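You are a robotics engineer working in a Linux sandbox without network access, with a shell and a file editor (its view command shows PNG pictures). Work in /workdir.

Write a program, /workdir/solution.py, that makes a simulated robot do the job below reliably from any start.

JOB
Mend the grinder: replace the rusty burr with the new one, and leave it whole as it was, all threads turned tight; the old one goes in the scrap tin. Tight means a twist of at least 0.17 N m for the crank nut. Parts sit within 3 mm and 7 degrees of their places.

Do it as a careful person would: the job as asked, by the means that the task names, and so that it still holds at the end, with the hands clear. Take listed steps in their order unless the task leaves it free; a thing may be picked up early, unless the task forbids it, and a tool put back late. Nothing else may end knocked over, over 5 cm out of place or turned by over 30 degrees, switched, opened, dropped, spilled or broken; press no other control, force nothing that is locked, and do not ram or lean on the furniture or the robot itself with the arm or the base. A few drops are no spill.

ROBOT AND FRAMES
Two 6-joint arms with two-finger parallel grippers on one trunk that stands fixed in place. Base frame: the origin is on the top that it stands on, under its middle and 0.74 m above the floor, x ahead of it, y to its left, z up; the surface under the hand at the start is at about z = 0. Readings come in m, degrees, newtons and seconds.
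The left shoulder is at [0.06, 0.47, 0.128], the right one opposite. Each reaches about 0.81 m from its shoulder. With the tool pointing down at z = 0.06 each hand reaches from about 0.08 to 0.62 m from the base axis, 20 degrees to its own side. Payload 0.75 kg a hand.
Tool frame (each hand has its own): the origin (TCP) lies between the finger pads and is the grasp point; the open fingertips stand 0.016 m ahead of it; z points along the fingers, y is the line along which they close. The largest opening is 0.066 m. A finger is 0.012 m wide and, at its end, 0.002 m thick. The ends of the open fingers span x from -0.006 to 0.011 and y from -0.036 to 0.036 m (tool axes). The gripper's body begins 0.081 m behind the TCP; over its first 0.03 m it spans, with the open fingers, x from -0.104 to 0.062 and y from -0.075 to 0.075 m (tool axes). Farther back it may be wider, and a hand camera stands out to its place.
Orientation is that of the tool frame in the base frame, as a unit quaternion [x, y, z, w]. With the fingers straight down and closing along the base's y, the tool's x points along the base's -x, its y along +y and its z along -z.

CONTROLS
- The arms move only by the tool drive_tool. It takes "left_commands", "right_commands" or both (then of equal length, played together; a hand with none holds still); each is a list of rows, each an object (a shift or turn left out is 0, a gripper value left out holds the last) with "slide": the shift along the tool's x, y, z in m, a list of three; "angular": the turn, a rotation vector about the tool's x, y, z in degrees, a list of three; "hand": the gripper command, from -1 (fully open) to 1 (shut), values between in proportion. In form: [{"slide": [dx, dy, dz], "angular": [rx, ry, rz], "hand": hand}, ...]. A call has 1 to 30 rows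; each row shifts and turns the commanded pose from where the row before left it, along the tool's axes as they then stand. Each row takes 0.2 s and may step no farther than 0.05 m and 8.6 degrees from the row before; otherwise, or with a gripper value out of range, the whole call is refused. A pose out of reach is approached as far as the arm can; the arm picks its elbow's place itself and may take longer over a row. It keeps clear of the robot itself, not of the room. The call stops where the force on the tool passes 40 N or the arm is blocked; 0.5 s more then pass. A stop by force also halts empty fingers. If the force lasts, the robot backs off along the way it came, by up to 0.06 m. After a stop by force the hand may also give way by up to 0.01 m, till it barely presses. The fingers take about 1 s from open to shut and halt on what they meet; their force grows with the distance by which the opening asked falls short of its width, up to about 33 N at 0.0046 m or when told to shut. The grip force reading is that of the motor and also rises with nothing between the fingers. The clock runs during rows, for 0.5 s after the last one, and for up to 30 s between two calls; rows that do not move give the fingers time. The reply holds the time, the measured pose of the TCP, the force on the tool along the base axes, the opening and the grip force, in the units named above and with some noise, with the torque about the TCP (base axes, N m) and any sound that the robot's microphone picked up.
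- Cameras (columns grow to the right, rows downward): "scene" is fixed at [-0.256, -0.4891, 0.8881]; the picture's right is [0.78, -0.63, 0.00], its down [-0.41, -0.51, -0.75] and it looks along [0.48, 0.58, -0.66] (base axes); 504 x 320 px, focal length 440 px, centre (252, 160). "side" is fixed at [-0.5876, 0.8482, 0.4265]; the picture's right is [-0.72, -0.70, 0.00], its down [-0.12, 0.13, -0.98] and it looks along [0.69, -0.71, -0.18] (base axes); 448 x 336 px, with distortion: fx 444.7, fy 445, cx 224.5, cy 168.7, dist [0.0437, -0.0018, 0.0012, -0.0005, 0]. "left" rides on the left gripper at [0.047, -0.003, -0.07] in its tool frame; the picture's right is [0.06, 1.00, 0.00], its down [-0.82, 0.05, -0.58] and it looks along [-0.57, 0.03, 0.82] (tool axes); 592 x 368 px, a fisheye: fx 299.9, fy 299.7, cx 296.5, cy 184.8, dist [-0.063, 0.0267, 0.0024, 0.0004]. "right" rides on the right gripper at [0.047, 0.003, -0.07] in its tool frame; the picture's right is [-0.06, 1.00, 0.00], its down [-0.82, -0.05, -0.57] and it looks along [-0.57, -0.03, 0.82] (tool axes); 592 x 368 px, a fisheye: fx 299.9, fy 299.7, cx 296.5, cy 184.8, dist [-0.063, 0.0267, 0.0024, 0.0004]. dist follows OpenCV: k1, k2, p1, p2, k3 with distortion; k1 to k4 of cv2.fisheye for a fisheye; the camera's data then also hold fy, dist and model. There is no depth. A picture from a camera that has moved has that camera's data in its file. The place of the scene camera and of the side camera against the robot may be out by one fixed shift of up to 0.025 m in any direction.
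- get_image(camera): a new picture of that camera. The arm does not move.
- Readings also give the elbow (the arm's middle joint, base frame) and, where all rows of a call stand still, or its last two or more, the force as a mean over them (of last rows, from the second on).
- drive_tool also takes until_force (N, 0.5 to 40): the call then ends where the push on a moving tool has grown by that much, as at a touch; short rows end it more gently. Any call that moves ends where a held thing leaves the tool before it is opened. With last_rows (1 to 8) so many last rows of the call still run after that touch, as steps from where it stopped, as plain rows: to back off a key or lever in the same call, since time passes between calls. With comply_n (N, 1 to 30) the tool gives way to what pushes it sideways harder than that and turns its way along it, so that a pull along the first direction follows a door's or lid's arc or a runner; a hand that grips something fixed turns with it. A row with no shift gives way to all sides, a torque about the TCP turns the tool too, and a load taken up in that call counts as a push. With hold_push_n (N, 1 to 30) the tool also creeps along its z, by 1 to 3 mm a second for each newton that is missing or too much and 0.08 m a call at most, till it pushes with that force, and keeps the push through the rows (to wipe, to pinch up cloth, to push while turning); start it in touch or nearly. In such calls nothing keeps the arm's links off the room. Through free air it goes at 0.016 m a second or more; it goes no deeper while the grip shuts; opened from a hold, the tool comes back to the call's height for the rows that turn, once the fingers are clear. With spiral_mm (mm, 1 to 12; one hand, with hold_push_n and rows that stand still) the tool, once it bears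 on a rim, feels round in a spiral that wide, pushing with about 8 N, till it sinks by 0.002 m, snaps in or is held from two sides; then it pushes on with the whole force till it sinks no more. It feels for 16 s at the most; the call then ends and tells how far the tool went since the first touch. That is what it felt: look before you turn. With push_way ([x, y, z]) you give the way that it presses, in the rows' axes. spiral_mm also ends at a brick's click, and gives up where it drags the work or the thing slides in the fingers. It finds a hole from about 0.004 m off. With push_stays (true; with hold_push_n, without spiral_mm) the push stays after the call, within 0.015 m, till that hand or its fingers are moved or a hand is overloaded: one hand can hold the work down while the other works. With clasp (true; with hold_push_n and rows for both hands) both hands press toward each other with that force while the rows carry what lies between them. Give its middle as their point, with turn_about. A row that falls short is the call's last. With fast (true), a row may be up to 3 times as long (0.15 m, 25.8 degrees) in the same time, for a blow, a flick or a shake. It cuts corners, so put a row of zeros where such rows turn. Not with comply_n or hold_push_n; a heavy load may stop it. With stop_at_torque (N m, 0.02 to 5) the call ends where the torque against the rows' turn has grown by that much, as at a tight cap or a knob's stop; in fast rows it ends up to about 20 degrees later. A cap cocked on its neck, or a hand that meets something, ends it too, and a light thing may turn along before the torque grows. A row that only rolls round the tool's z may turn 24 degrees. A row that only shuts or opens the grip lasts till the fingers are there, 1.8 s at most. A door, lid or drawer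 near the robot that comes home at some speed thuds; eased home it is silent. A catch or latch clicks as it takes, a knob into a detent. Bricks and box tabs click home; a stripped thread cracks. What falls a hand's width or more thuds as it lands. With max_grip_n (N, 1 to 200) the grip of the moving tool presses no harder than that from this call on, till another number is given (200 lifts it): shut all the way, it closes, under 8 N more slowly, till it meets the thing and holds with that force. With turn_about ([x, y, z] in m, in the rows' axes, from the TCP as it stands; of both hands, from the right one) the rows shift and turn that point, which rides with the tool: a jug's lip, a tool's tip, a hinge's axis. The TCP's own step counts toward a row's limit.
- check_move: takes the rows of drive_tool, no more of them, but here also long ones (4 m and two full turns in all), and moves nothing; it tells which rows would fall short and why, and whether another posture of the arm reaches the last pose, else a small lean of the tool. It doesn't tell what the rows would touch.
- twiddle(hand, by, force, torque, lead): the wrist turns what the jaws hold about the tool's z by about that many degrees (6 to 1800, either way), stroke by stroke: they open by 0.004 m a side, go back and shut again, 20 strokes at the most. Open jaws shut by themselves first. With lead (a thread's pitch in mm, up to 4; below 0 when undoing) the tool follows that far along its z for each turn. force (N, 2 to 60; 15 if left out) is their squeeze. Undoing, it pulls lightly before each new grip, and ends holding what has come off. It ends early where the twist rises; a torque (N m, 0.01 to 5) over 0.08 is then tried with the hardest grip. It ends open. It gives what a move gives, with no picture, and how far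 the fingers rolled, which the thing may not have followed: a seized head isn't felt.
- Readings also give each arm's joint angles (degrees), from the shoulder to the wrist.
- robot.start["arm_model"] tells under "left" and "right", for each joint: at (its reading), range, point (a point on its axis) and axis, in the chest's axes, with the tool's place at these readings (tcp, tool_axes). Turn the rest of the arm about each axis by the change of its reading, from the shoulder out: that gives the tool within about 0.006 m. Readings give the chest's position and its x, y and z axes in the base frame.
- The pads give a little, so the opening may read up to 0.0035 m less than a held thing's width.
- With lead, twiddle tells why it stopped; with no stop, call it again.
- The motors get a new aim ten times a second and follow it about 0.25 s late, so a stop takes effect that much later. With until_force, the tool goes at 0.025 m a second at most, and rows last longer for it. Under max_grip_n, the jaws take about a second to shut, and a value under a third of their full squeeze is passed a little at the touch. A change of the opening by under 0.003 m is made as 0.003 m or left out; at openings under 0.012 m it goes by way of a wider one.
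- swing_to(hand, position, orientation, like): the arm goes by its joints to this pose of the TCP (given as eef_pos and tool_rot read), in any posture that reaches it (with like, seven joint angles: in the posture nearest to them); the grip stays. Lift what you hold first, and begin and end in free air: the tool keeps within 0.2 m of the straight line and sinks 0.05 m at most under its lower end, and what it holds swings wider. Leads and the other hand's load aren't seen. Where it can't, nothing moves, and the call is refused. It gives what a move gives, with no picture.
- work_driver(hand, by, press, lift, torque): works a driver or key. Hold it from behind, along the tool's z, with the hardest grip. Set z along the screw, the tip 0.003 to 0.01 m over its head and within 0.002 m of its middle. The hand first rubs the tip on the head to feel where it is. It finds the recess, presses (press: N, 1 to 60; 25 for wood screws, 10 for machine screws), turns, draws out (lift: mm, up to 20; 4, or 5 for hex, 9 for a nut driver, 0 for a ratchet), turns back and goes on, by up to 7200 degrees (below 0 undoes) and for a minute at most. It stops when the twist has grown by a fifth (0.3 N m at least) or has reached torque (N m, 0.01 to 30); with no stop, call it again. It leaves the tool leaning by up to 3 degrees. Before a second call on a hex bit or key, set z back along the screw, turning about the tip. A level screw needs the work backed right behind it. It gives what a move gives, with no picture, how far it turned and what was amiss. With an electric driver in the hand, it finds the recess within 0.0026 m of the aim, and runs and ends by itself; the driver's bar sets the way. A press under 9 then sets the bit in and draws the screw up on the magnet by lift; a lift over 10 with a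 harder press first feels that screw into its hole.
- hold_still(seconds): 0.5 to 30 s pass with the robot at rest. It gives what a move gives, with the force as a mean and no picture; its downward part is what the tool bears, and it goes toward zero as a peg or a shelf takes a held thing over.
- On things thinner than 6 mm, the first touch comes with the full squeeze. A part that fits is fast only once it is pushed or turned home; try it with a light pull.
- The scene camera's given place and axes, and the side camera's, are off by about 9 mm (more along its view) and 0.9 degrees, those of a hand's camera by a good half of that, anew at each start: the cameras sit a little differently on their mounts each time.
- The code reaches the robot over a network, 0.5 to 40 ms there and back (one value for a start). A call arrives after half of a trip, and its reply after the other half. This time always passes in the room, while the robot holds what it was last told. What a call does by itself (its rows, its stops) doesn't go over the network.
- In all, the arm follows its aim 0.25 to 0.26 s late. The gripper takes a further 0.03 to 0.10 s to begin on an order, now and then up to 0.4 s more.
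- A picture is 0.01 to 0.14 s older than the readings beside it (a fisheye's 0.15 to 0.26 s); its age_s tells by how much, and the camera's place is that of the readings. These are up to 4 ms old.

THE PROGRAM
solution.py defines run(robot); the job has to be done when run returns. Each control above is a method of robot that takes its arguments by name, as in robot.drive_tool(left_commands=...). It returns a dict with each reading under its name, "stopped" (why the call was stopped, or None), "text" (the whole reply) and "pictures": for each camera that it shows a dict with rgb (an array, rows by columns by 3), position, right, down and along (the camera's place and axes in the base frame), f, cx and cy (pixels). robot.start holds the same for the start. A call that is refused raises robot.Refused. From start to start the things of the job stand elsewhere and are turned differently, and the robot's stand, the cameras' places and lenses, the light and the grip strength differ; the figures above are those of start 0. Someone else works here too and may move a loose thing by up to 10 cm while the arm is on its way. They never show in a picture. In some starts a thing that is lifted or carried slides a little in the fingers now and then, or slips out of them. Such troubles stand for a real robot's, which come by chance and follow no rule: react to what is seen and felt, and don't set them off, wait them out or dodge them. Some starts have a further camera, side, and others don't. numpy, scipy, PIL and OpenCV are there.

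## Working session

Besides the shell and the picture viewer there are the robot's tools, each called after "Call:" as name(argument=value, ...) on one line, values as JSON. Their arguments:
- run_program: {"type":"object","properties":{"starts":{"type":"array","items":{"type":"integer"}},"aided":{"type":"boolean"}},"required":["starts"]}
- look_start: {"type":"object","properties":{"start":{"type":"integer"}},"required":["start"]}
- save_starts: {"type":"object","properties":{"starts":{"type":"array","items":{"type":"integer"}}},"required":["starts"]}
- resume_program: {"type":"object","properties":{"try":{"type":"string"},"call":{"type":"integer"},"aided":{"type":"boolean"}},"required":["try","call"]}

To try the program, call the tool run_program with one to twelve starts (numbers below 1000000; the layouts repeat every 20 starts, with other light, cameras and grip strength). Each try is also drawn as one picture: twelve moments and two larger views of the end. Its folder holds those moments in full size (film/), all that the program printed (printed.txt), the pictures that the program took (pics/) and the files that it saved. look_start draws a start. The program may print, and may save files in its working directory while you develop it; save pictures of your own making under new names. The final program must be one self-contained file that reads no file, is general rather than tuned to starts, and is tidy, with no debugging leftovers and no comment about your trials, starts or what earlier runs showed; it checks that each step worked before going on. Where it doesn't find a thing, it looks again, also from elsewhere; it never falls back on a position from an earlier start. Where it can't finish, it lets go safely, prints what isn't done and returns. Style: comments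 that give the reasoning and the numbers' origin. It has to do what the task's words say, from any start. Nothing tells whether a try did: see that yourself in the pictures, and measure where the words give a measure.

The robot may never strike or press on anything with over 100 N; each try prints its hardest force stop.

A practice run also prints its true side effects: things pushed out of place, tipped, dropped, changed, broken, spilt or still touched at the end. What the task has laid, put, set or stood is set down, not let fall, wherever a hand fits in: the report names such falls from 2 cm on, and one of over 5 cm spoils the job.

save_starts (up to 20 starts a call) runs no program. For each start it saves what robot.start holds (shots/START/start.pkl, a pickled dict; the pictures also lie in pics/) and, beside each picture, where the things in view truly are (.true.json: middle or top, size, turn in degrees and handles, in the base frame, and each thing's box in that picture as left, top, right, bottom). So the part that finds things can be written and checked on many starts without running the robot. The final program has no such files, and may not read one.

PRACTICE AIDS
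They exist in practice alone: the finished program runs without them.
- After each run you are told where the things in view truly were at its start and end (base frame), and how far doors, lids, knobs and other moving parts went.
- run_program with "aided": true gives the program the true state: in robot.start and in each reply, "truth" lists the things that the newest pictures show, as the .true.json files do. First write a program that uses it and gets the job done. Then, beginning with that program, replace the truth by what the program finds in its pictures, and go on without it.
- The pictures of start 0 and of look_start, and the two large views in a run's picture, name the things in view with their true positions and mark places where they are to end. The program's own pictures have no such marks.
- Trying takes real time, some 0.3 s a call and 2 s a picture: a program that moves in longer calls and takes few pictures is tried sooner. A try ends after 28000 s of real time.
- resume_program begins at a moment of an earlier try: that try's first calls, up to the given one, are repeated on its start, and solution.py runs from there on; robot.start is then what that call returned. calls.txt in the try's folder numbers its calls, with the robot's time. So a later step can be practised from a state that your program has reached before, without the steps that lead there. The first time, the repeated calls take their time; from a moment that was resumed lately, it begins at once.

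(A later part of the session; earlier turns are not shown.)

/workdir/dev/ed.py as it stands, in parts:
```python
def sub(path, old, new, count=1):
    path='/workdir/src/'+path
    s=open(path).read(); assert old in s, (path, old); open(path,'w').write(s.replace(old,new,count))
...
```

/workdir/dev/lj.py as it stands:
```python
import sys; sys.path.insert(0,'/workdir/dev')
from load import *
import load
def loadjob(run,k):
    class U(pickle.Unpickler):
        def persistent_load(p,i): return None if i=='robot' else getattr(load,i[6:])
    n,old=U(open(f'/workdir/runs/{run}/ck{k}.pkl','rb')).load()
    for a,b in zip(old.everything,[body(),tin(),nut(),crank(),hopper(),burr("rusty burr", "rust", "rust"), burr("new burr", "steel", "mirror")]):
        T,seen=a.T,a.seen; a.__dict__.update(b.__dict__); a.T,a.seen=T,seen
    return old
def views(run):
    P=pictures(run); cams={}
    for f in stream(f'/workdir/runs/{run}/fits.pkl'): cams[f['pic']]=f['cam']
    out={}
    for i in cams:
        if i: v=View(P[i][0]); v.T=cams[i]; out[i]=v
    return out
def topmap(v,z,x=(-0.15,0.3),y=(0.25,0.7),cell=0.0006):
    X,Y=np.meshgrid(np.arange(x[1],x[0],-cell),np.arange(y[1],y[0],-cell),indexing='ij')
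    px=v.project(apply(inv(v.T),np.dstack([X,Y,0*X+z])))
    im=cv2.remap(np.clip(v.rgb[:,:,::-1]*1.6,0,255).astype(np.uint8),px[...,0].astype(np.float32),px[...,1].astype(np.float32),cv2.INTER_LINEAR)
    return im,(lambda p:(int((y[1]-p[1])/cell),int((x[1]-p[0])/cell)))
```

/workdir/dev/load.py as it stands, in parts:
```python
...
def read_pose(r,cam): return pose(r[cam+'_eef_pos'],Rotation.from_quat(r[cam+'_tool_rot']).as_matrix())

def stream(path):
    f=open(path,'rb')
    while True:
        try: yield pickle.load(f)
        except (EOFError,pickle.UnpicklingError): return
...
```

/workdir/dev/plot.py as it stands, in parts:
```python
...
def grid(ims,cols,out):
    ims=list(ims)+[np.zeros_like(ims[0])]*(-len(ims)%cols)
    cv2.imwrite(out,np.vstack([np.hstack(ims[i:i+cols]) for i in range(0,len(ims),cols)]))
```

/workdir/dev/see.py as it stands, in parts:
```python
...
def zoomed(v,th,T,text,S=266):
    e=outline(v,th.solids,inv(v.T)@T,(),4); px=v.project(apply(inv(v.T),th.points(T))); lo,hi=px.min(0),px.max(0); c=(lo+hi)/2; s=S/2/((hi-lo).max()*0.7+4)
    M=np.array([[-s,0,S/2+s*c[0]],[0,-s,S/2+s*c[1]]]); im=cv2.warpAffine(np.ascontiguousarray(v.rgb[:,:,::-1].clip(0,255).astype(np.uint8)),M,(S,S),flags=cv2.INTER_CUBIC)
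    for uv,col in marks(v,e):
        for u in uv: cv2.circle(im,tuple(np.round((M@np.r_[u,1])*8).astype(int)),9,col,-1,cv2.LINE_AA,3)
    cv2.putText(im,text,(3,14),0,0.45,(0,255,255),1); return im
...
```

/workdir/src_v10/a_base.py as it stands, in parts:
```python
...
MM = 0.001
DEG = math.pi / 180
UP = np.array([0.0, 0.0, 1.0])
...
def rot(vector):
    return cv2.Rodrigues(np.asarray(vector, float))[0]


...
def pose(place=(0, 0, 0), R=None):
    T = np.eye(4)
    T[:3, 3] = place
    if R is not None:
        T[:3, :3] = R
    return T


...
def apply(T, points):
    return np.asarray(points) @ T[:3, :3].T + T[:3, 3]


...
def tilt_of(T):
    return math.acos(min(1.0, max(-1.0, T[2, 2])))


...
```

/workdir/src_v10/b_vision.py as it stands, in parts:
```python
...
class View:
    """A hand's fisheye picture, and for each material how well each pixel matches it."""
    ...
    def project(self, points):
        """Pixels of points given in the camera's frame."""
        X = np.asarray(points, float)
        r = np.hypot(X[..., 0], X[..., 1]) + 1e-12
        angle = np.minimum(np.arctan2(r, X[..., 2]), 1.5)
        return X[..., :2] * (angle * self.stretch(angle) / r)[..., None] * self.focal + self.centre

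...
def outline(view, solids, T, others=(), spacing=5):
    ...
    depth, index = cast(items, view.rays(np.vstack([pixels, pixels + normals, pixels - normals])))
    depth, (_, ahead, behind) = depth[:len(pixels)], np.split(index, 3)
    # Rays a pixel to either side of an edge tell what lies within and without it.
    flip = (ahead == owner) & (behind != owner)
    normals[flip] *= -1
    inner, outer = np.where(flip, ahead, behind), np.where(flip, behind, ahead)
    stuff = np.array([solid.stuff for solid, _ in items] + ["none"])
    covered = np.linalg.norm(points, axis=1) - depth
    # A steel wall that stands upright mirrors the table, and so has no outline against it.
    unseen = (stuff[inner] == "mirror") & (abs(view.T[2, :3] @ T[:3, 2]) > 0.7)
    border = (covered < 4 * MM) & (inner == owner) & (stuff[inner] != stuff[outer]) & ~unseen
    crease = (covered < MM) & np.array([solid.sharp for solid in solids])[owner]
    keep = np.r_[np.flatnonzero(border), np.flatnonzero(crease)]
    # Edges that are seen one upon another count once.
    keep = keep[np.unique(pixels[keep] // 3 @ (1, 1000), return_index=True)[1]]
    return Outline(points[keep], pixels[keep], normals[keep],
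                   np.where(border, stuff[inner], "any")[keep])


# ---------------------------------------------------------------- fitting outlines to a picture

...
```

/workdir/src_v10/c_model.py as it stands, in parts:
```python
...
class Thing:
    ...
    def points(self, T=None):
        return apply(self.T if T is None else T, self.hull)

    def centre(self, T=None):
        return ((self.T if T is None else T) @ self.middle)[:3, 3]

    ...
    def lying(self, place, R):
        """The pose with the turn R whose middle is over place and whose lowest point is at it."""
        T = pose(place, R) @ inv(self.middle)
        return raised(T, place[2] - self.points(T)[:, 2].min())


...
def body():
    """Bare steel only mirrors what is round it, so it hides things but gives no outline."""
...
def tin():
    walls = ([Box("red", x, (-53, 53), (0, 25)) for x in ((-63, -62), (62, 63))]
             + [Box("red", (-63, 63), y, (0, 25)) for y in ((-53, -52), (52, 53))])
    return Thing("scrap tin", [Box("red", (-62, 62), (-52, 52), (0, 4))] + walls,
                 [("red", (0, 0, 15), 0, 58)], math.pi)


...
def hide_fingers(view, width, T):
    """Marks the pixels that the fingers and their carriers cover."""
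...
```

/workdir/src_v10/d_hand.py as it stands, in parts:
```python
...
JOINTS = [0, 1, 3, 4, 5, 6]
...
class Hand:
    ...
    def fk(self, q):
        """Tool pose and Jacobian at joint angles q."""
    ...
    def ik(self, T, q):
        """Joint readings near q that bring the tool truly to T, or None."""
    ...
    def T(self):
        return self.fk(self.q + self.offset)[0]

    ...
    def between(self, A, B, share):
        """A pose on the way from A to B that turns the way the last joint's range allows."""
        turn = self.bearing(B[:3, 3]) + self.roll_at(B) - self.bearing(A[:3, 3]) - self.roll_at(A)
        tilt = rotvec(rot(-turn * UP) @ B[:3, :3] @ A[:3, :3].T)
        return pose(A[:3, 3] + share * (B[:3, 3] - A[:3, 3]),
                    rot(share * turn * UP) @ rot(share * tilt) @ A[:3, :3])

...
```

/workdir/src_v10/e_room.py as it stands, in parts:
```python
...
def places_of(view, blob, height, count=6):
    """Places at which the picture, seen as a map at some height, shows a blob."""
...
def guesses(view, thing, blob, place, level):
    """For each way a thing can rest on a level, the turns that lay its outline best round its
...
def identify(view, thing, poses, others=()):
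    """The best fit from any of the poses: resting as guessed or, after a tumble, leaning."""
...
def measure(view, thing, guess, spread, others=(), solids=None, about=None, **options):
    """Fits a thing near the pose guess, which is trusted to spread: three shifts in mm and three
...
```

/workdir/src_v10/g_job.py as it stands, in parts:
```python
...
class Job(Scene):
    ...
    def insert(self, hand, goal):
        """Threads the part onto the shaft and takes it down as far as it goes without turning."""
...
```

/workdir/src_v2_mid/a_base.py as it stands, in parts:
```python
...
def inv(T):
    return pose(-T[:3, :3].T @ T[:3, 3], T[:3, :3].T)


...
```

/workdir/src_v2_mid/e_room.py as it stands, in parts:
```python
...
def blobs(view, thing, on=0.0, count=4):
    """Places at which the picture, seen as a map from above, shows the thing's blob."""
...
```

```bash
cd /workdir && cat dev/see.py | head -30; cat > dev/set153.py <<'E'
"""adds the pictures of the standing burr in 043_start153 to the tumble set"""
import sys; sys.path.insert(0,'/workdir/dev')
from lj import *
job=loadjob('044_start153',6)
run='/workdir/runs/043_start153/pics/'
def pic(f):
    d=json.load(open(f[:-4]+'.json')); d['rgb']=cv2.imread(f)[:,:,::-1].copy(); return d
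start=next(stream('/workdir/runs/044_start153/log.pkl'))[2]
out=[]
for n in (310,313,322,325,328,344,347,351,355,359,363,367,376,383,386,391,395):
    f=glob.glob(run+f'{n}_*.png')[0]; side=f[:-4].split('_')[-1]; h=job.hands[side=='right']
    nominal=inv(read_pose(start,side))@View(start['pictures'][side]).T
    p=pic(f); T=View(p).T@inv(nominal)
    q0=np.radians(start[side+'_joint angles'])[JOINTS]*h.signs
    off=h.offset; h.offset=np.zeros(6); q=q0; A=h.fk(q0)[0]
    for s in np.linspace(0,1,30): 
        r=h.ik(h.between(A,T,s),q); q=q if r is None else r
    h.offset=off
    cam=h.fk(q+off)[0]@h.eye
    c=np.array([0.361,0.106,0.025]); v=View(p)
    print(n,side,q/DEG,v.project(apply(inv(cam),c)))
    out.append(dict(run='043_start153',i=n,name='new burr',pic=p,cam=cam,eye=h.eye,width=0.066,c=c,tilt=90,body=job.body.T,tin=job.tin.T))
D=[d for d in pickle.load(open('/workdir/dev/tumbleset.pkl','rb')) if d['run']!='043_start153']
pickle.dump(D+out,open('/workdir/dev/tumbleset.pkl','wb'))
print(sorted(Counter((d['name'],int(round(d['tilt']/15)*15)) for d in D+out).items()))
E
python3 dev/set153.py; time python3 dev/tumbletest.py new v
```

```text
"""see.py run ck name pics [known]: sighting of a tumbled thing in some pictures"""
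import sys,time; sys.path.insert(0,'/workdir/dev')
from spottest import *
import load
def views(run,k,pics):
    job=loadjob(run,k); P=pictures(run); cams={}
    for t in job.everything: t.upset=True
    for f in stream(f'/workdir/runs/{run}/fits.pkl'): cams[f['pic']]=f['cam']
    for i in pics:
        if i not in cams: continue
        v=View(P[i][0]); v.T=cams[i]; h=job.hands[P[i][1]=='right']; hide_fingers(v,P[i][2][P[i][1]+'_gripper_width'],inv(h.eye))
        yield job,i,v
def zoomed(v,th,T,text,S=266):
    e=outline(v,th.solids,inv(v.T)@T,(),4); px=v.project(apply(inv(v.T),th.points(T))); lo,hi=px.min(0),px.max(0); c=(lo+hi)/2; s=S/2/((hi-lo).max()*0.7+4)
    M=np.array([[-s,0,S/2+s*c[0]],[0,-s,S/2+s*c[1]]]); im=cv2.warpAffine(np.ascontiguousarray(v.rgb[:,:,::-1].clip(0,255).astype(np.uint8)),M,(S,S),flags=cv2.INTER_CUBIC)
    for uv,col in marks(v,e):
        for u in uv: cv2.circle(im,tuple(np.round((M@np.r_[u,1])*8).astype(int)),9,col,-1,cv2.LINE_AA,3)
    cv2.putText(im,text,(3,14),0,0.45,(0,255,255),1); return im
if __name__=='__main__':
    run,k,name=sys.argv[1:4]; ims=[]
    for job,i,v in views(run,int(k),map(int,sys.argv[4].split(','))):
        th=[t for t in job.everything if t.name==name][0]; th.T=None; t0=time.time(); f=job.sighting(v,th)
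        print(i,(th.centre(f.T)*1000).round(),'up',f.T[2,:3],f'tilt {tilt_of(f.T)/DEG:.0f} {f.share:.2f}/{f.count} ev {evidence(f):.0f} {time.time()-t0:.1f}s')
        if f.count: ims.append(zoomed(v,th,f.T,f'{i} {f.share:.2f}/{f.count}'))
    if ims: grid(ims,6,'/workdir/v/a.png')
310 left [48.59 16.45 76.43  3.24 88.48 -0.52] [292.69  94.22]
313 left [48.23 11.04 87.91  3.71 82.06 -0.68] [290.25 134.56]
322 left [56.66 11.37 74.2   3.55 96.36 57.37] [284.7  131.86]
325 left [ 45.11  16.72  57.31   3.33 107.62  -0.69] [267.84  76.9 ]
328 left [ 59.38  -2.87  82.8    3.57 100.83  -1.15] [363.08 141.99]
344 left [ 45.38 -28.01 106.13   3.54 102.85  -1.07] [270.07 223.05]
347 left [48.41 24.65 79.38  3.33 77.44  1.68] [292.54  90.47]
351 right [ 51.54  22.17  50.2    1.85 107.57 -30.1 ] [452.59 136.21]
355 right [60.81  0.92 79.12  2.22 99.14 -0.03] [315.1 243. ]
359 left [50.02 22.3  81.88  3.56 77.57 51.27] [294.44 116.28]
363 left [ 79.27 -12.06  92.61   3.58 100.59  -0.8 ] [463.97 148.97]
367 left [ 28.57  32.98  56.8   11.41  86.05 -51.59] [107.48 103.98]
376 right [40.76 57.04 41.22 56.59 80.67 91.48] [288.66 107.62]
383 right [55.43 37.46 52.89 12.82 71.75 32.46] [306.48 117.28]
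386 right [80.06 27.79 61.11  2.47 70.56 -0.37] [ 96.44 103.55]
391 right [  42.22   58.69   34.79   49.61   82.92 -103.52] [288.26  75.37]
395 right [  45.35   63.7    29.28   49.71   82.54 -104.61] [296.52 107.69]
[(('crank', 0), 4), (('crank', 75), 49), (('crank', 135), 1), (('crank', 150), 3), (('crank', 165), 3), (('crank nut', 0), 4), (('crank nut', 45), 4), (('crank nut', 90), 15), (('crank nut', 120), 4), (('crank nut', 165), 4), (('crank nut', 180), 12), (('hopper', 0), 16), (('hopper', 60), 3), (('hopper', 150), 12), (('hopper', 180), 11), (('new burr', 90), 32), (('new burr', 180), 24), (('rusty burr', 0), 8), (('rusty burr', 90), 4), (('rusty burr', 180), 16)]
tilt 0-25 near {} far {}
tilt 25-140 near {'ok': 7, 'miss': 3} far {'ok': 10, 'false': 6, 'miss': 5, 'tilt': 1}
tilt 140-181 near {'ok': 15} far {'ok': 7, 'false': 2}
time 3.9766983687877655
023_start5 0 t180 d0.30 -> false 172 err 278 0.79/37
023_start5 1 t180 d0.22 -> false 14 err 375 0.72/34
036_start103 40 t90 d0.23 -> false 90 err 289 0.83/57
036_start103 41 t90 d0.31 -> miss 0 err 133 0.00/0
036_start103 46 t90 d0.47 -> false 104 err 251 0.90/18
036_start103 47 t90 d0.45 -> miss 0 err 133 0.00/0
036_start103 50 t90 d0.46 -> tilt 4 err 13 0.76/47
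036_start103 52 t90 d0.66 -> false 77 err 224 0.94/16
043_start153 313 t90 d0.23 -> false 8 err 326 0.78/35
043_start153 322 t90 d0.31 -> miss 0 err 376 0.00/0
043_start153 325 t90 d0.34 -> false 90 err 357 0.76/16
043_start153 328 t90 d0.38 -> miss 0 err 376 0.00/0
043_start153 344 t90 d0.45 -> miss 0 err 376 0.00/0
043_start153 347 t90 d0.15 -> miss 0 err 376 0.00/0
043_start153 359 t90 d0.17 -> miss 0 err 376 0.00/0
043_start153 363 t90 d0.44 -> false 96 err 157 0.72/21
043_start153 376 t90 d0.18 -> miss 0 err 376 0.00/0
real	1m55.375s
user	3m45.932s
sys	0m1.293s
```

View /workdir/v/a.png

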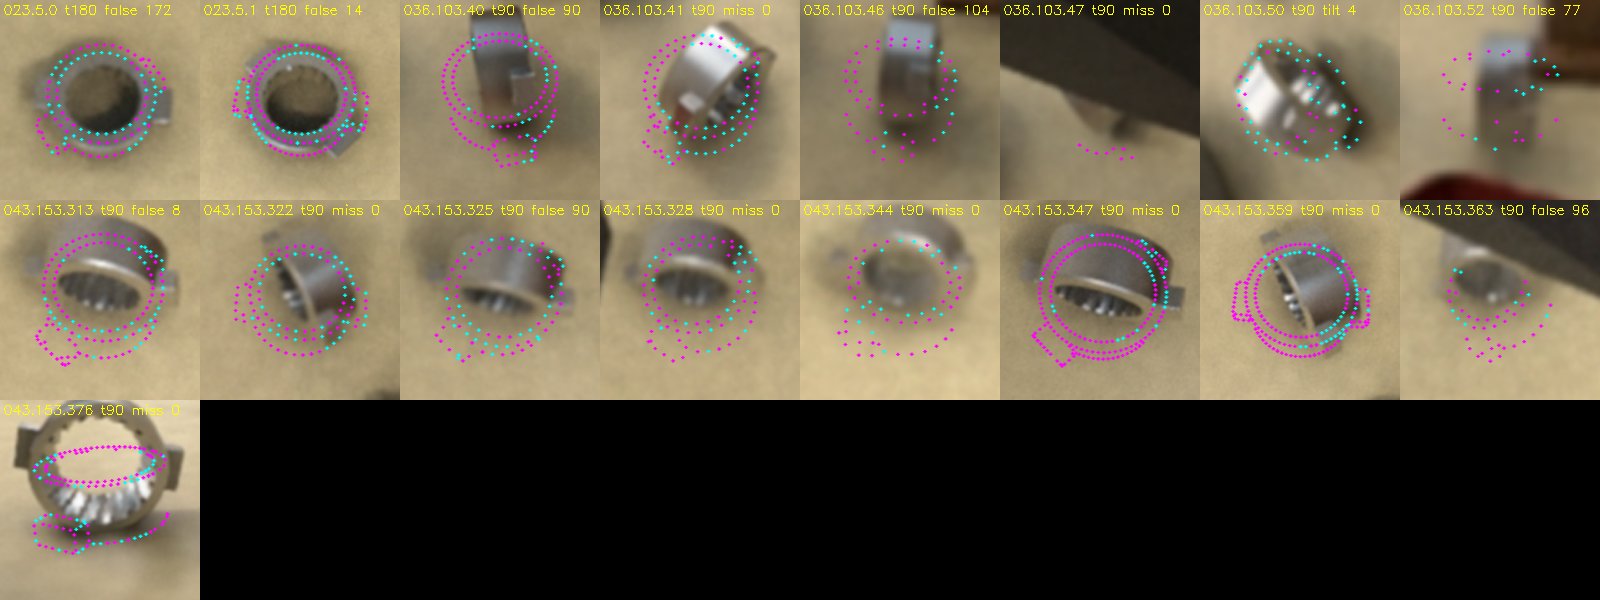

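```bash
cd /workdir && cat > dev/stage.py <<'E'
import sys,time; sys.path.insert(0,'/workdir/dev')
from see import *
D=[d for d in pickle.load(open('/workdir/dev/tumbleset.pkl','rb')) if 'new' in d['name'] and d['tilt']<140]
J=loadjob('036_start103',1); th=J.new; th.upset=True; th.T=None
def one(d):
    v=View(d['pic']); v.T=d['cam']; hide_fingers(v,d['width'],inv(d['eye'])); eye=v.T[:3,3]
    s=f"{d['run'][:3]} {d['i']} d{np.linalg.norm(eye-d['c']):.2f}"
    for blob in th.blobs:
        h=blob.centre[2]-th.foot; at=eye+(d['c']-eye)*(h-eye[2])/(d['c'][2]-eye[2])
        P=list(places_of(v,blob,h)); near=[(i,round(np.linalg.norm(p-at)*1000)) for i,p in enumerate(P) if np.linalg.norm(p-at)<0.035]
        s+=f" blob{near}/{len(P)}"
    poses=list(guesses(v,th,th.blobs[0],at,0)); f=identify(v,th,poses)
    s+=f" | from truth: {f.share:.2f}/{f.count} sure {f.sure} tilt {tilt_of(f.T)/DEG:.0f} yaw {math.atan2(f.T[1,2],f.T[0,2])/DEG:.0f} err {np.linalg.norm(th.centre(f.T)-d['c'])*1000:.0f}"
    a=zoomed(v,th,f.T,f"{d['i']} {f.share:.2f}/{f.count}",160)
    keep=v.rgb; v.rgb=np.dstack([v.like['steel'],v.like['table'],v.like['black']+v.like['rust']+v.like['wood']])*255
    px=v.project(apply(inv(v.T),th.points(f.T))); lo,hi=px.min(0),px.max(0); c=(lo+hi)/2; k=160/2/((hi-lo).max()*0.7+4)
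    b=cv2.warpAffine(np.ascontiguousarray(v.rgb[:,:,::-1].clip(0,255).astype(np.uint8)),np.array([[-k,0,80+k*c[0]],[0,-k,80+k*c[1]]]),(160,160))
    return s,np.hstack([a,b])
R=Pool(2).map(one,D,1)
print('\n'.join(r[0] for r in R)); grid([r[1] for r in R],5,'/workdir/v/a.png')
E
time python3 dev/stage.py
```

```text
025 39 d0.27 blob[(2, 5)]/6 blob[(0, 9)]/6 | from truth: 0.95/56 sure True tilt 90 yaw 159 err 11
025 41 d0.17 blob[(0, 12)]/1 blob[(0, 6), (1, 17)]/2 | from truth: 0.68/111 sure False tilt 90 yaw 163 err 9
025 42 d0.17 blob[(0, 4)]/6 blob[(1, 8)]/6 | from truth: 0.81/124 sure True tilt 91 yaw 159 err 9
025 44 d0.17 blob[(0, 10)]/1 blob[(0, 5), (1, 22)]/2 | from truth: 0.72/121 sure True tilt 92 yaw 158 err 8
025 45 d0.11 blob[(0, 10), (1, 35)]/2 blob[(0, 10), (1, 28), (2, 30)]/3 | from truth: 0.81/243 sure True tilt 90 yaw 159 err 7
036 39 d0.27 blob[(2, 18)]/6 blob[(0, 12)]/6 | from truth: 0.76/39 sure True tilt 90 yaw 2 err 3
036 40 d0.23 blob[]/6 blob[(0, 19)]/6 | from truth: 0.86/56 sure True tilt 90 yaw 177 err 4
036 41 d0.31 blob[(1, 12)]/6 blob[(0, 9)]/6 | from truth: 0.64/42 sure False tilt 90 yaw -165 err 6
036 42 d0.38 blob[(5, 20)]/6 blob[(0, 12)]/6 | from truth: 0.88/38 sure True tilt 90 yaw 176 err 4
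036 44 d0.37 blob[(2, 13)]/6 blob[(0, 9)]/6 | from truth: 0.55/41 sure False tilt 17 yaw 163 err 19
036 46 d0.47 blob[(0, 23)]/6 blob[(0, 21)]/6 | from truth: 0.86/31 sure True tilt 90 yaw 176 err 6
036 47 d0.45 blob[]/6 blob[]/6 | from truth: 0.00/0 sure False tilt 0 yaw 0 err 157
036 50 d0.46 blob[(0, 13)]/6 blob[(0, 20), (5, 12)]/6 | from truth: 0.71/42 sure False tilt 0 yaw -29 err 20
036 51 d0.16 blob[]/6 blob[(3, 29)]/6 | from truth: 0.76/97 sure True tilt 90 yaw 176 err 5
036 52 d0.66 blob[(1, 14)]/6 blob[(0, 24), (2, 2)]/6 | from truth: 0.71/24 sure False tilt 98 yaw 36 err 20
043 310 d0.24 blob[(3, 11)]/6 blob[(0, 15)]/6 | from truth: 0.70/63 sure False tilt 84 yaw -58 err 10
043 313 d0.23 blob[(1, 12)]/6 blob[(0, 21)]/6 | from truth: 0.50/60 sure False tilt 97 yaw 116 err 10
043 322 d0.31 blob[(1, 14)]/6 blob[(0, 14)]/6 | from truth: 0.60/44 sure False tilt 90 yaw -56 err 10
043 325 d0.34 blob[]/6 blob[(0, 11)]/6 | from truth: 0.67/42 sure False tilt 90 yaw -55 err 6
043 328 d0.38 blob[(2, 14)]/6 blob[(1, 24)]/6 | from truth: 0.73/45 sure True tilt 102 yaw 135 err 13
043 344 d0.45 blob[(2, 15)]/6 blob[(0, 33), (4, 10)]/6 | from truth: 0.67/35 sure False tilt 180 yaw 19 err 25
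043 347 d0.15 blob[(1, 11)]/6 blob[(0, 13)]/6 | from truth: 0.65/90 sure False tilt 90 yaw -57 err 12
043 351 d0.41 blob[(0, 9)]/6 blob[(0, 6)]/6 | from truth: 0.73/43 sure True tilt 90 yaw -57 err 5
043 355 d0.48 blob[(0, 13)]/6 blob[(0, 12)]/6 | from truth: 0.80/36 sure True tilt 90 yaw 123 err 7
043 359 d0.17 blob[(0, 11)]/4 blob[(0, 13), (2, 15)]/3 | from truth: 0.57/83 sure False tilt 92 yaw 121 err 12
043 363 d0.44 blob[]/6 blob[(2, 4)]/6 | from truth: 0.80/16 sure True tilt 180 yaw 70 err 22
043 367 d0.26 blob[(2, 22)]/6 blob[(0, 13)]/6 | from truth: 0.84/56 sure True tilt 85 yaw -55 err 9
043 376 d0.18 blob[]/6 blob[]/6 | from truth: 0.49/88 sure False tilt 88 yaw -69 err 4
043 383 d0.22 blob[(0, 6)]/6 blob[(0, 21), (1, 16)]/6 | from truth: 0.57/88 sure False tilt 90 yaw -53 err 12
043 386 d0.32 blob[(0, 23)]/6 blob[(0, 24), (1, 6)]/5 | from truth: 0.68/44 sure False tilt 90 yaw 122 err 6
043 391 d0.17 blob[(0, 9)]/6 blob[(2, 20)]/6 | from truth: 0.86/168 sure True tilt 92 yaw -60 err 2
043 395 d0.14 blob[(0, 8)]/6 blob[(0, 13), (2, 29)]/6 | from truth: 0.85/205 sure True tilt 91 yaw -59 err 3
real	0m14.275s
user	0m26.985s
sys	0m0.794s
```

View /workdir/v/a.png

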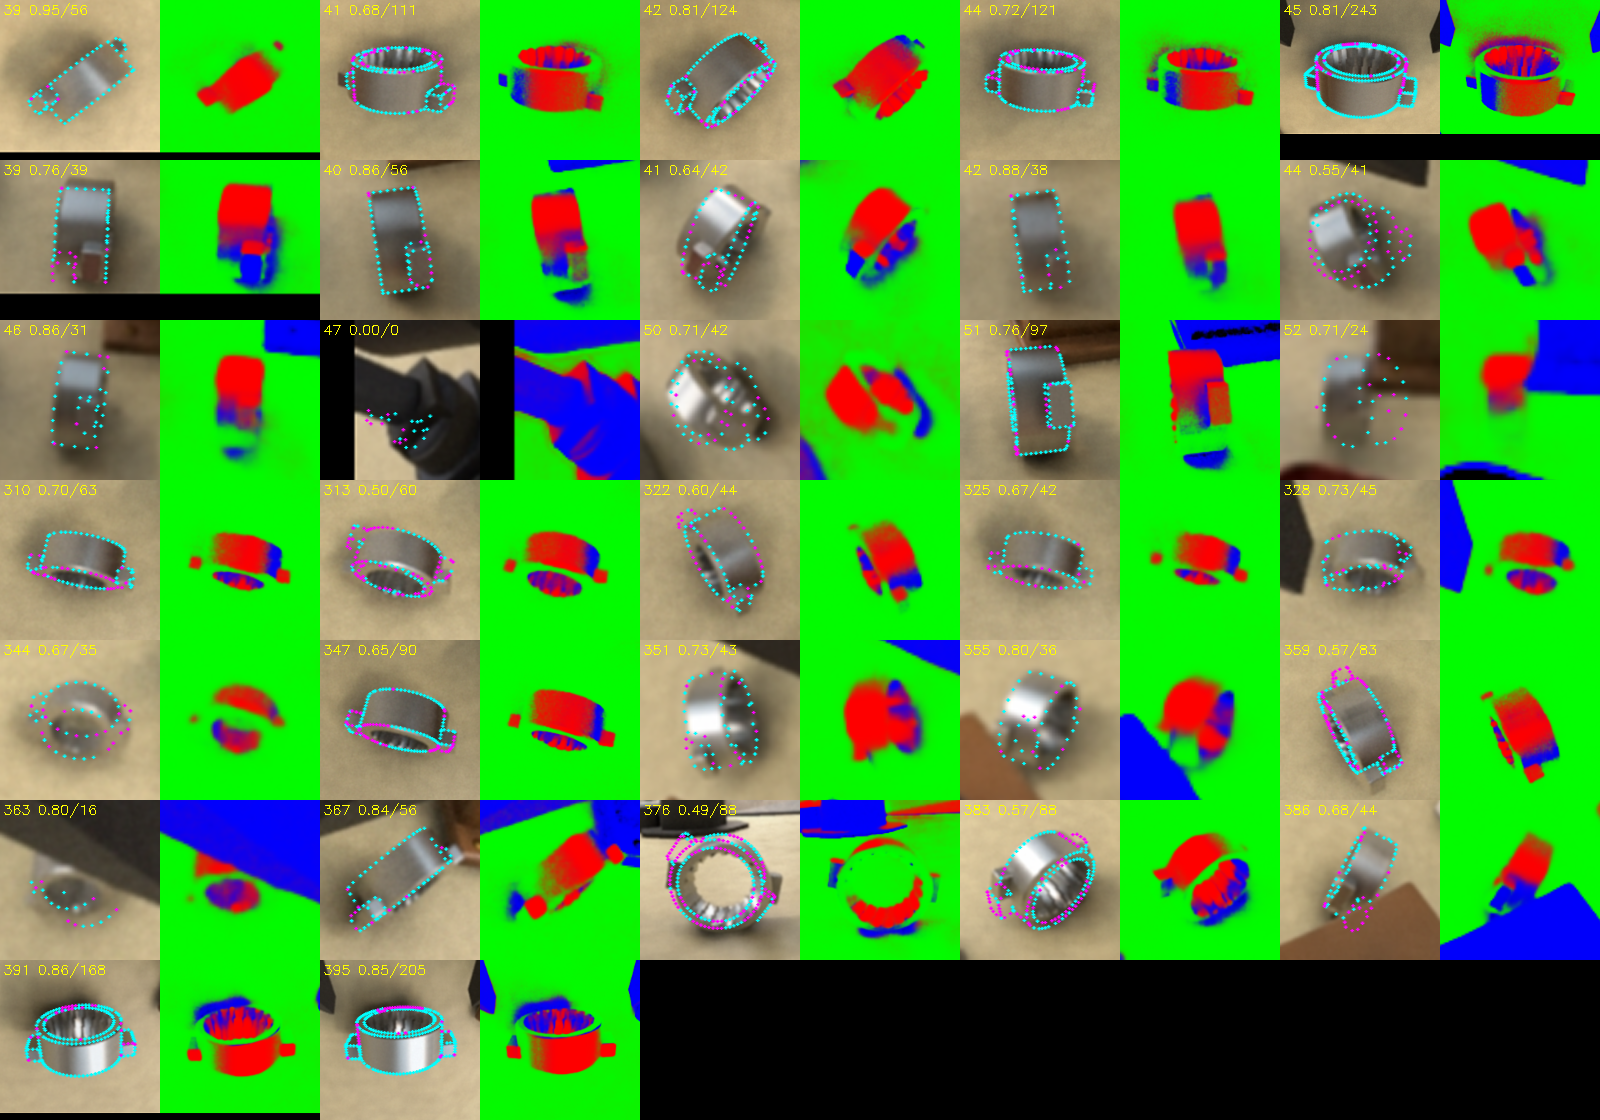

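```bash
cd /workdir && python3 - <<'E'
import sys; sys.path.insert(0,'dev')
from ed import *
sub(B,'''    # A steel wall that stands upright mirrors the table, and so has no outline against it.
    unseen = (stuff[inner] == "mirror") & (abs(view.T[2, :3] @ T[:3, 2]) > 0.7)
    border = (covered < 4 * MM) & (inner == owner) & (stuff[inner] != stuff[outer]) & ~unseen
    crease = (covered < MM) & np.array([solid.sharp for solid in solids])[owner]
''','''    border = (covered < 4 * MM) & (inner == owner) & (stuff[inner] != stuff[outer])
    crease = (covered < MM) & np.array([solid.sharp for solid in solids])[owner]
    # Steel that stands upright mirrors the table, and so has no outline against it. That goes for
    # a thing's walls or, if it lies on its side, for its flat faces.
    if abs(view.T[2, :3] @ T[:3, 2]) > 0.7:
        border &= stuff[inner] != "mirror"
    else:
        seen = (stuff[inner] != "steel") | (stuff[outer] != "none")
        border, crease = border & seen, crease & seen
''')
E
grep -n "def outline" -A45 src/b_vision.py | head -5; time python3 dev/stage.py | cut -c1-14,50-
```

```text
199:def outline(view, solids, T, others=(), spacing=5):
200-    """Visible edges of solids at pose T where the material changes; others may hide them."""
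201-    eye = inv(T)[:3, 3]
202-    step = spacing * np.linalg.norm(eye - solids[0].centre) / view.focal[0]
203-    found = [solid.edges(eye, step) for solid in solids]
025 39 d0.27 b truth: 0.90/47 sure True tilt 90 yaw -21 err 11
025 41 d0.17 b]/2 | from truth: 0.47/62 sure False tilt 176 yaw 70 err 23
025 42 d0.17 b truth: 0.53/47 sure False tilt 90 yaw -175 err 10
025 44 d0.17 b]/2 | from truth: 0.58/66 sure False tilt 90 yaw 148 err 9
025 45 d0.11 b), (1, 28), (2, 30)]/3 | from truth: 0.87/151 sure True tilt 91 yaw 159 err 8
036 39 d0.27 bom truth: 0.84/51 sure True tilt 92 yaw 178 err 5
036 40 d0.23 bh: 0.86/36 sure True tilt 90 yaw 177 err 4
036 41 d0.31 bm truth: 0.67/43 sure False tilt 91 yaw 13 err 6
036 42 d0.38 bom truth: 0.97/33 sure True tilt 90 yaw 178 err 4
036 44 d0.37 bm truth: 0.85/44 sure True tilt 90 yaw -0 err 3
036 46 d0.47 bom truth: 0.87/27 sure True tilt 90 yaw -5 err 6
036 47 d0.45 b/0 sure False tilt 0 yaw 0 err 157
036 50 d0.46 b)]/6 | from truth: 0.71/42 sure False tilt 0 yaw -29 err 20
036 51 d0.16 bh: 0.78/74 sure True tilt 90 yaw 176 err 4
036 52 d0.66 b]/6 | from truth: 0.72/18 sure False tilt 90 yaw -8 err 5
043 310 d0.24 rom truth: 0.76/48 sure True tilt 90 yaw -53 err 5
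043 313 d0.23 rom truth: 0.53/51 sure False tilt 90 yaw 131 err 7
043 322 d0.31 rom truth: 0.68/42 sure False tilt 90 yaw 115 err 13
043 325 d0.34 th: 0.69/40 sure False tilt 97 yaw 121 err 7
043 328 d0.38 rom truth: 0.63/33 sure False tilt 90 yaw 109 err 7
043 344 d0.45 0)]/6 | from truth: 0.67/35 sure False tilt 180 yaw 19 err 25
043 347 d0.15 rom truth: 0.71/81 sure False tilt 90 yaw 121 err 7
043 351 d0.41 m truth: 0.85/41 sure True tilt 92 yaw -61 err 6
043 355 d0.48 rom truth: 0.83/34 sure True tilt 90 yaw -59 err 8
043 359 d0.17 5)]/3 | from truth: 0.59/60 sure False tilt 95 yaw 123 err 6
043 363 d0.44 h: 0.74/17 sure True tilt 90 yaw 83 err 8
043 367 d0.26 rom truth: 0.70/53 sure False tilt 90 yaw 123 err 6
043 376 d0.18 9/51 sure False tilt 95 yaw 135 err 10
043 383 d0.22 )]/6 | from truth: 0.51/75 sure False tilt 0 yaw -89 err 9
043 386 d0.32 )]/5 | from truth: 0.78/47 sure True tilt 90 yaw 123 err 6
043 391 d0.17 om truth: 0.81/101 sure True tilt 90 yaw -60 err 3
043 395 d0.14 )]/6 | from truth: 0.81/109 sure True tilt 90 yaw -62 err 2
real	0m13.527s
user	0m25.337s
sys	0m0.851s
```

View /workdir/v/a.png

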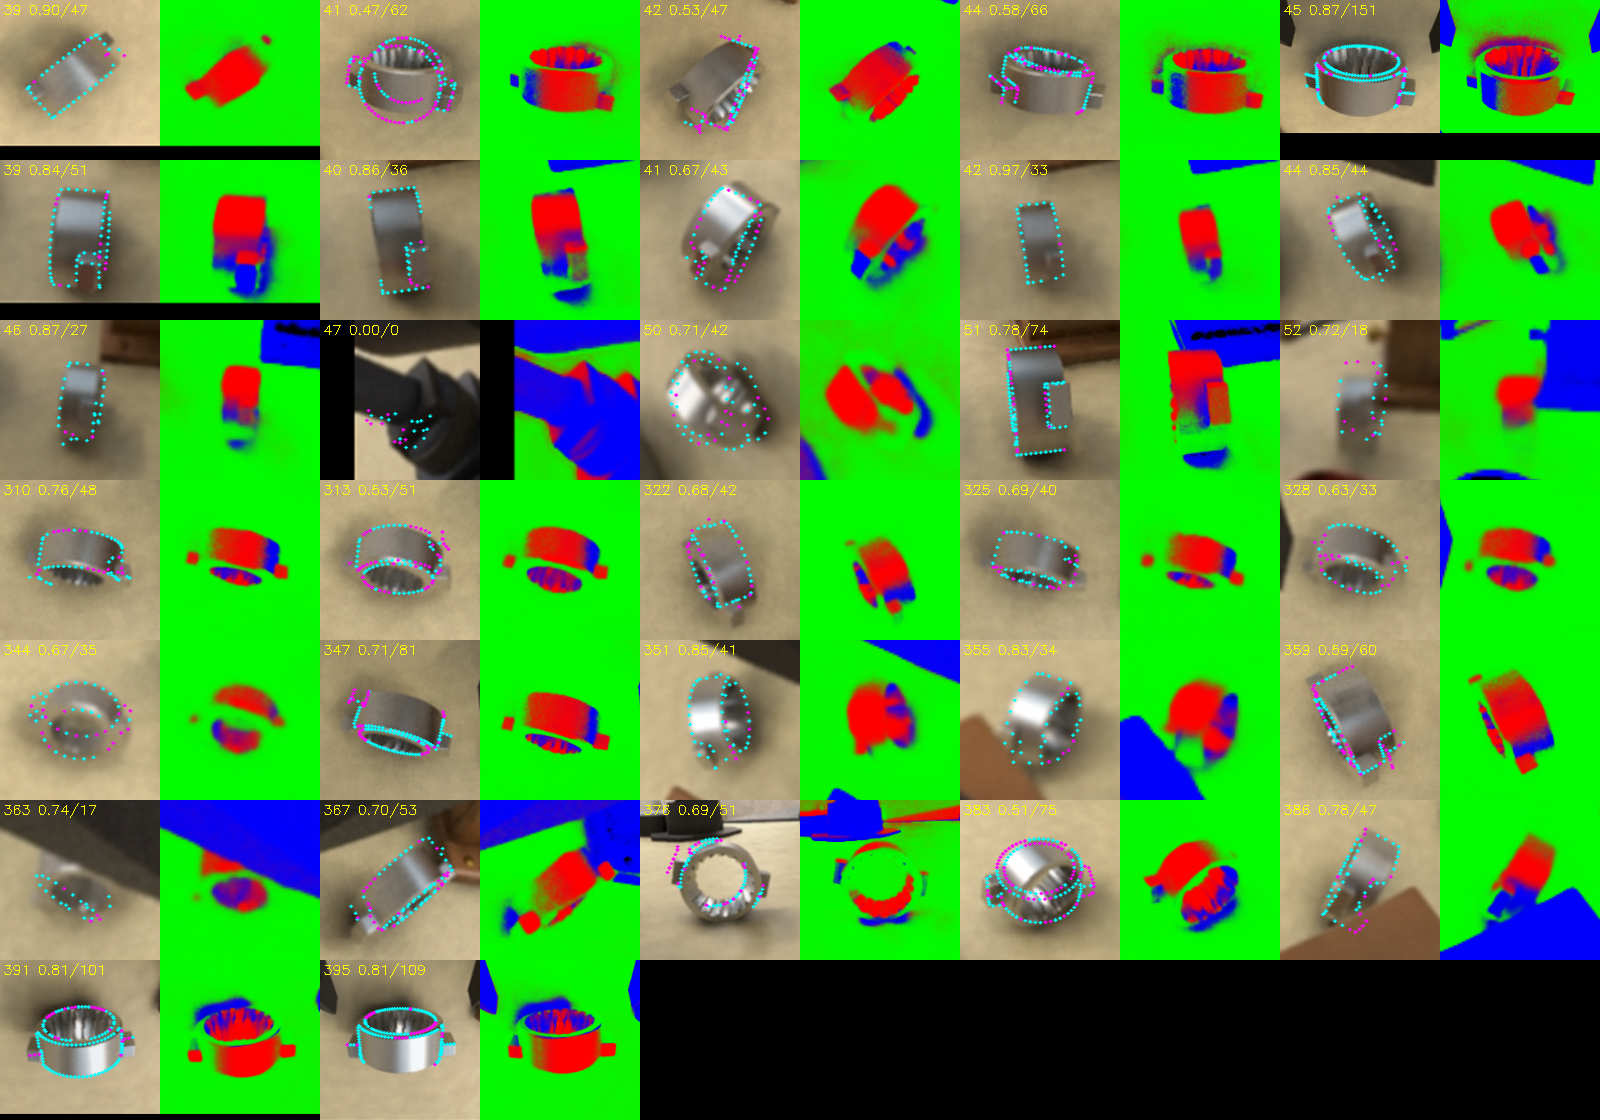

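```bash
cd /workdir && cp src_v10/b_vision.py src/b_vision.py && cat > dev/stage2.py <<'E'
import sys,time; sys.path.insert(0,'/workdir/dev')
from see import *
D=[d for d in pickle.load(open('/workdir/dev/tumbleset.pkl','rb')) if 'new' in d['name'] and d['tilt']<140 and np.linalg.norm(d['cam'][:3,3]-d['c'])<0.35]
J=loadjob('036_start103',1); th=J.new; th.upset=True; th.T=None
YAW={'025':(159,0),'036':(177,50),'043':(-59,0)}
def one(d):
    v=View(d['pic']); v.T=d['cam']; hide_fingers(v,d['width'],inv(d['eye'])); eye=v.T[:3,3]
    s=f"{d['run'][:3]} {d['i']} d{np.linalg.norm(eye-d['c']):.2f}"
    yaw,roll=YAW[d['run'][:3]]; fs=[]
    for r in ({roll,-roll}):
      for dx in (-8,-4,0,4,8):
        for dy in (-8,-4,0,4,8):
            T=th.lying(d['c']*(1,1,0)+(dx*MM,dy*MM,0),rot(yaw*DEG*UP)@rot([0,90*DEG,0])@rot(r*DEG*UP))
            fs.append(measure(v,th,T,(8,8,3,0.6,0.6,10),about=inv(T)@pose(th.centre(T)),reaches=(4,3,2,2)))
    f=max(fs,key=evidence)
    s+=f" best {f.share:.2f}/{f.count} sure {f.sure} yaw {math.atan2(f.T[1,2],f.T[0,2])/DEG:.0f} roll {math.asin(f.T[2,1])/DEG:.0f} err {np.linalg.norm(th.centre(f.T)-d['c'])*1000:.0f}"
    return s,zoomed(v,th,f.T,f"{d['i']} {f.share:.2f}/{f.count}",266)
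R=Pool(2).map(one,D,1)
print('\n'.join(r[0] for r in R)); grid([r[1] for r in R],6,'/workdir/v/a.png')
E
time python3 dev/stage2.py
```

```text
025 39 d0.27 best 0.84/51 sure True yaw 159 roll 0 err 11
025 41 d0.17 best 0.58/100 sure False yaw 159 roll 0 err 8
025 42 d0.17 best 0.57/96 sure False yaw 160 roll 0 err 8
025 44 d0.17 best 0.61/107 sure False yaw 158 roll -0 err 8
025 45 d0.11 best 0.69/212 sure True yaw 159 roll -0 err 7
036 39 d0.27 best 0.73/49 sure True yaw 177 roll 50 err 5
036 40 d0.23 best 0.75/60 sure True yaw 177 roll -50 err 6
036 41 d0.31 best 0.65/51 sure False yaw 175 roll 50 err 10
036 51 d0.16 best 0.65/97 sure False yaw 177 roll -50 err 6
043 310 d0.24 best 0.68/62 sure False yaw -56 roll -0 err 6
043 313 d0.23 best 0.58/61 sure False yaw -57 roll -0 err 5
043 322 d0.31 best 0.60/44 sure False yaw -56 roll 0 err 10
043 325 d0.34 best 0.73/47 sure True yaw -58 roll -0 err 6
043 347 d0.15 best 0.67/92 sure False yaw -57 roll -0 err 12
043 359 d0.17 best 0.56/71 sure False yaw -59 roll -0 err 10
043 367 d0.26 best 0.75/63 sure True yaw -57 roll -0 err 10
043 376 d0.18 best 0.69/123 sure True yaw -59 roll -0 err 3
043 383 d0.22 best 0.72/107 sure True yaw -62 roll -0 err 5
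043 386 d0.32 best 0.80/47 sure True yaw -59 roll -0 err 6
043 391 d0.17 best 0.75/146 sure True yaw -61 roll -0 err 2
043 395 d0.14 best 0.76/185 sure True yaw -60 roll -0 err 2
real	0m5.120s
user	0m9.160s
sys	0m0.284s
```

View /workdir/v/a.png

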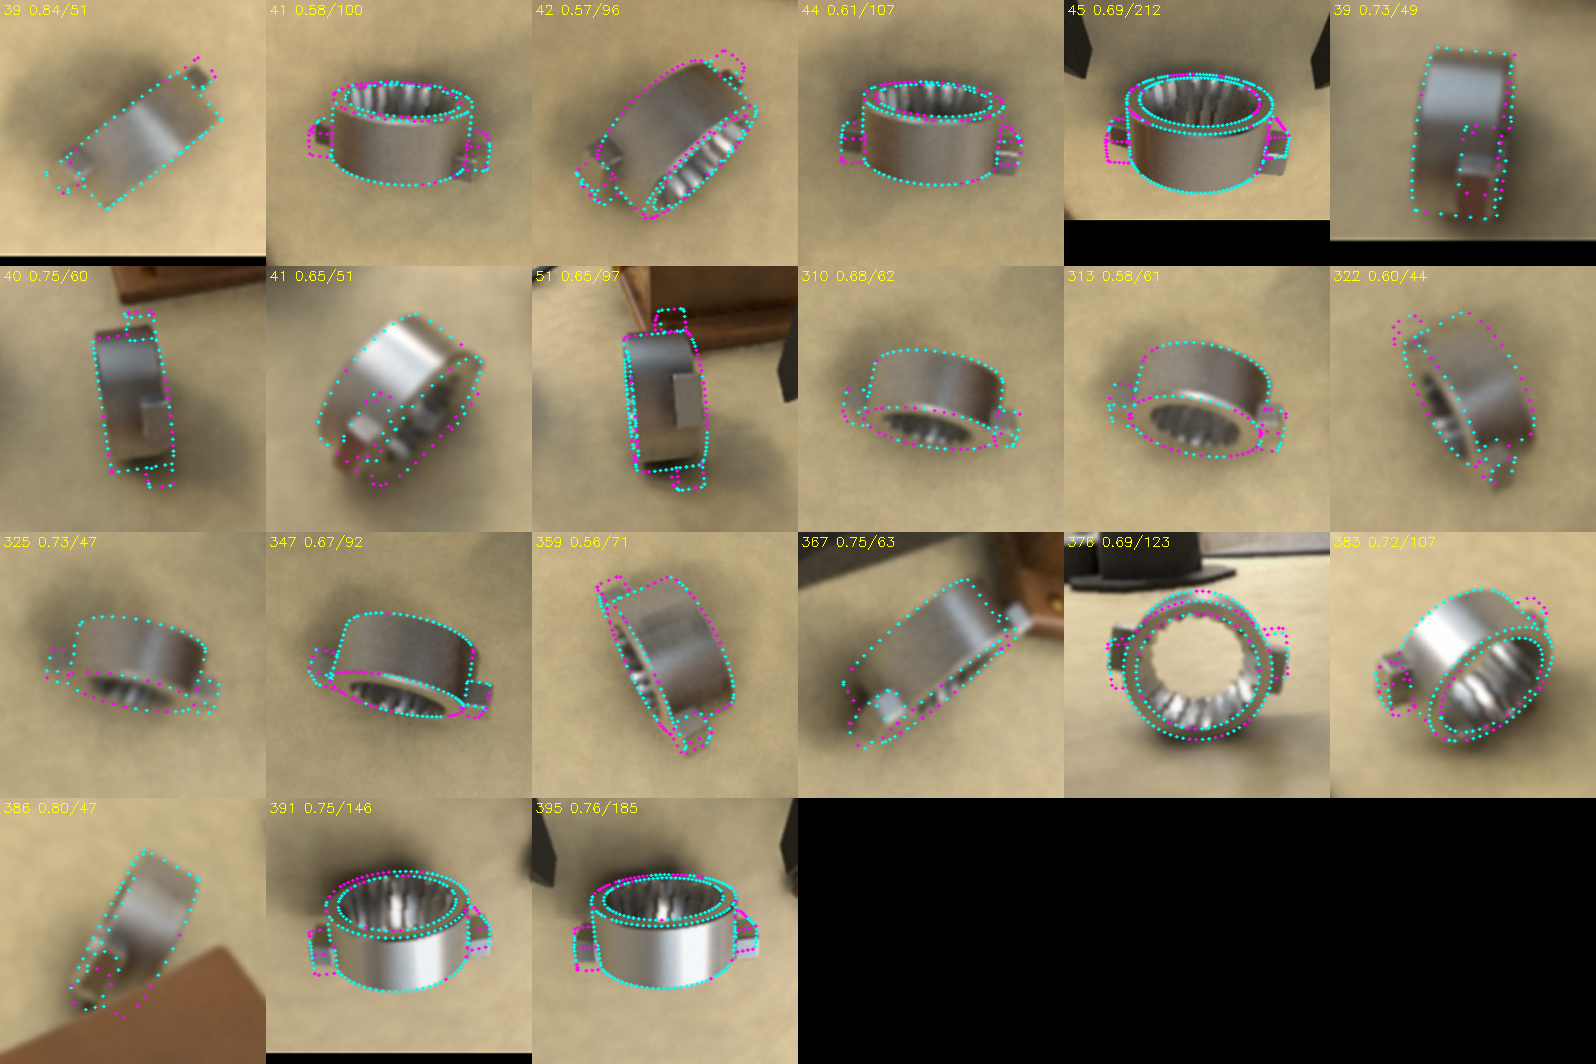

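```bash
cd /workdir && sed -i 's/for r in ({roll,-roll}):/for r in range(-70,71,10):/; s/(-8,-4,0,4,8)/(-8,-3,3,8)/' dev/stage2.py && time python3 dev/stage2.py
```

```text
025 39 d0.27 best 0.91/63 sure True yaw 159 roll -20 err 11
025 41 d0.17 best 0.67/116 sure False yaw 158 roll -20 err 8
025 42 d0.17 best 0.69/108 sure False yaw 159 roll 0 err 9
025 44 d0.17 best 0.75/132 sure True yaw 158 roll -20 err 8
025 45 d0.11 best 0.79/239 sure True yaw 158 roll -21 err 7
036 39 d0.27 best 0.88/57 sure True yaw 176 roll 30 err 5
036 40 d0.23 best 0.81/61 sure True yaw 177 roll -30 err 4
036 41 d0.31 best 0.79/59 sure True yaw 177 roll 30 err 6
036 51 d0.16 best 0.68/95 sure False yaw 178 roll -30 err 9
043 310 d0.24 best 0.60/60 sure False yaw -57 roll 70 err 9
043 313 d0.23 best 0.68/67 sure False yaw -59 roll -10 err 5
043 322 d0.31 best 0.65/45 sure False yaw -60 roll -10 err 8
043 325 d0.34 best 0.67/42 sure False yaw -58 roll -20 err 5
043 347 d0.15 best 0.64/92 sure False yaw -59 roll -10 err 6
043 359 d0.17 best 0.62/80 sure False yaw -60 roll -10 err 8
043 367 d0.26 best 0.75/63 sure True yaw -58 roll -20 err 9
043 376 d0.18 best 0.73/133 sure True yaw -59 roll -10 err 3
043 383 d0.22 best 0.82/122 sure True yaw -62 roll -10 err 4
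043 386 d0.32 best 0.83/49 sure True yaw -59 roll -10 err 6
043 391 d0.17 best 0.84/163 sure True yaw -60 roll -10 err 2
043 395 d0.14 best 0.69/163 sure True yaw -61 roll -40 err 3
real	0m27.167s
user	0m52.167s
sys	0m0.303s
```

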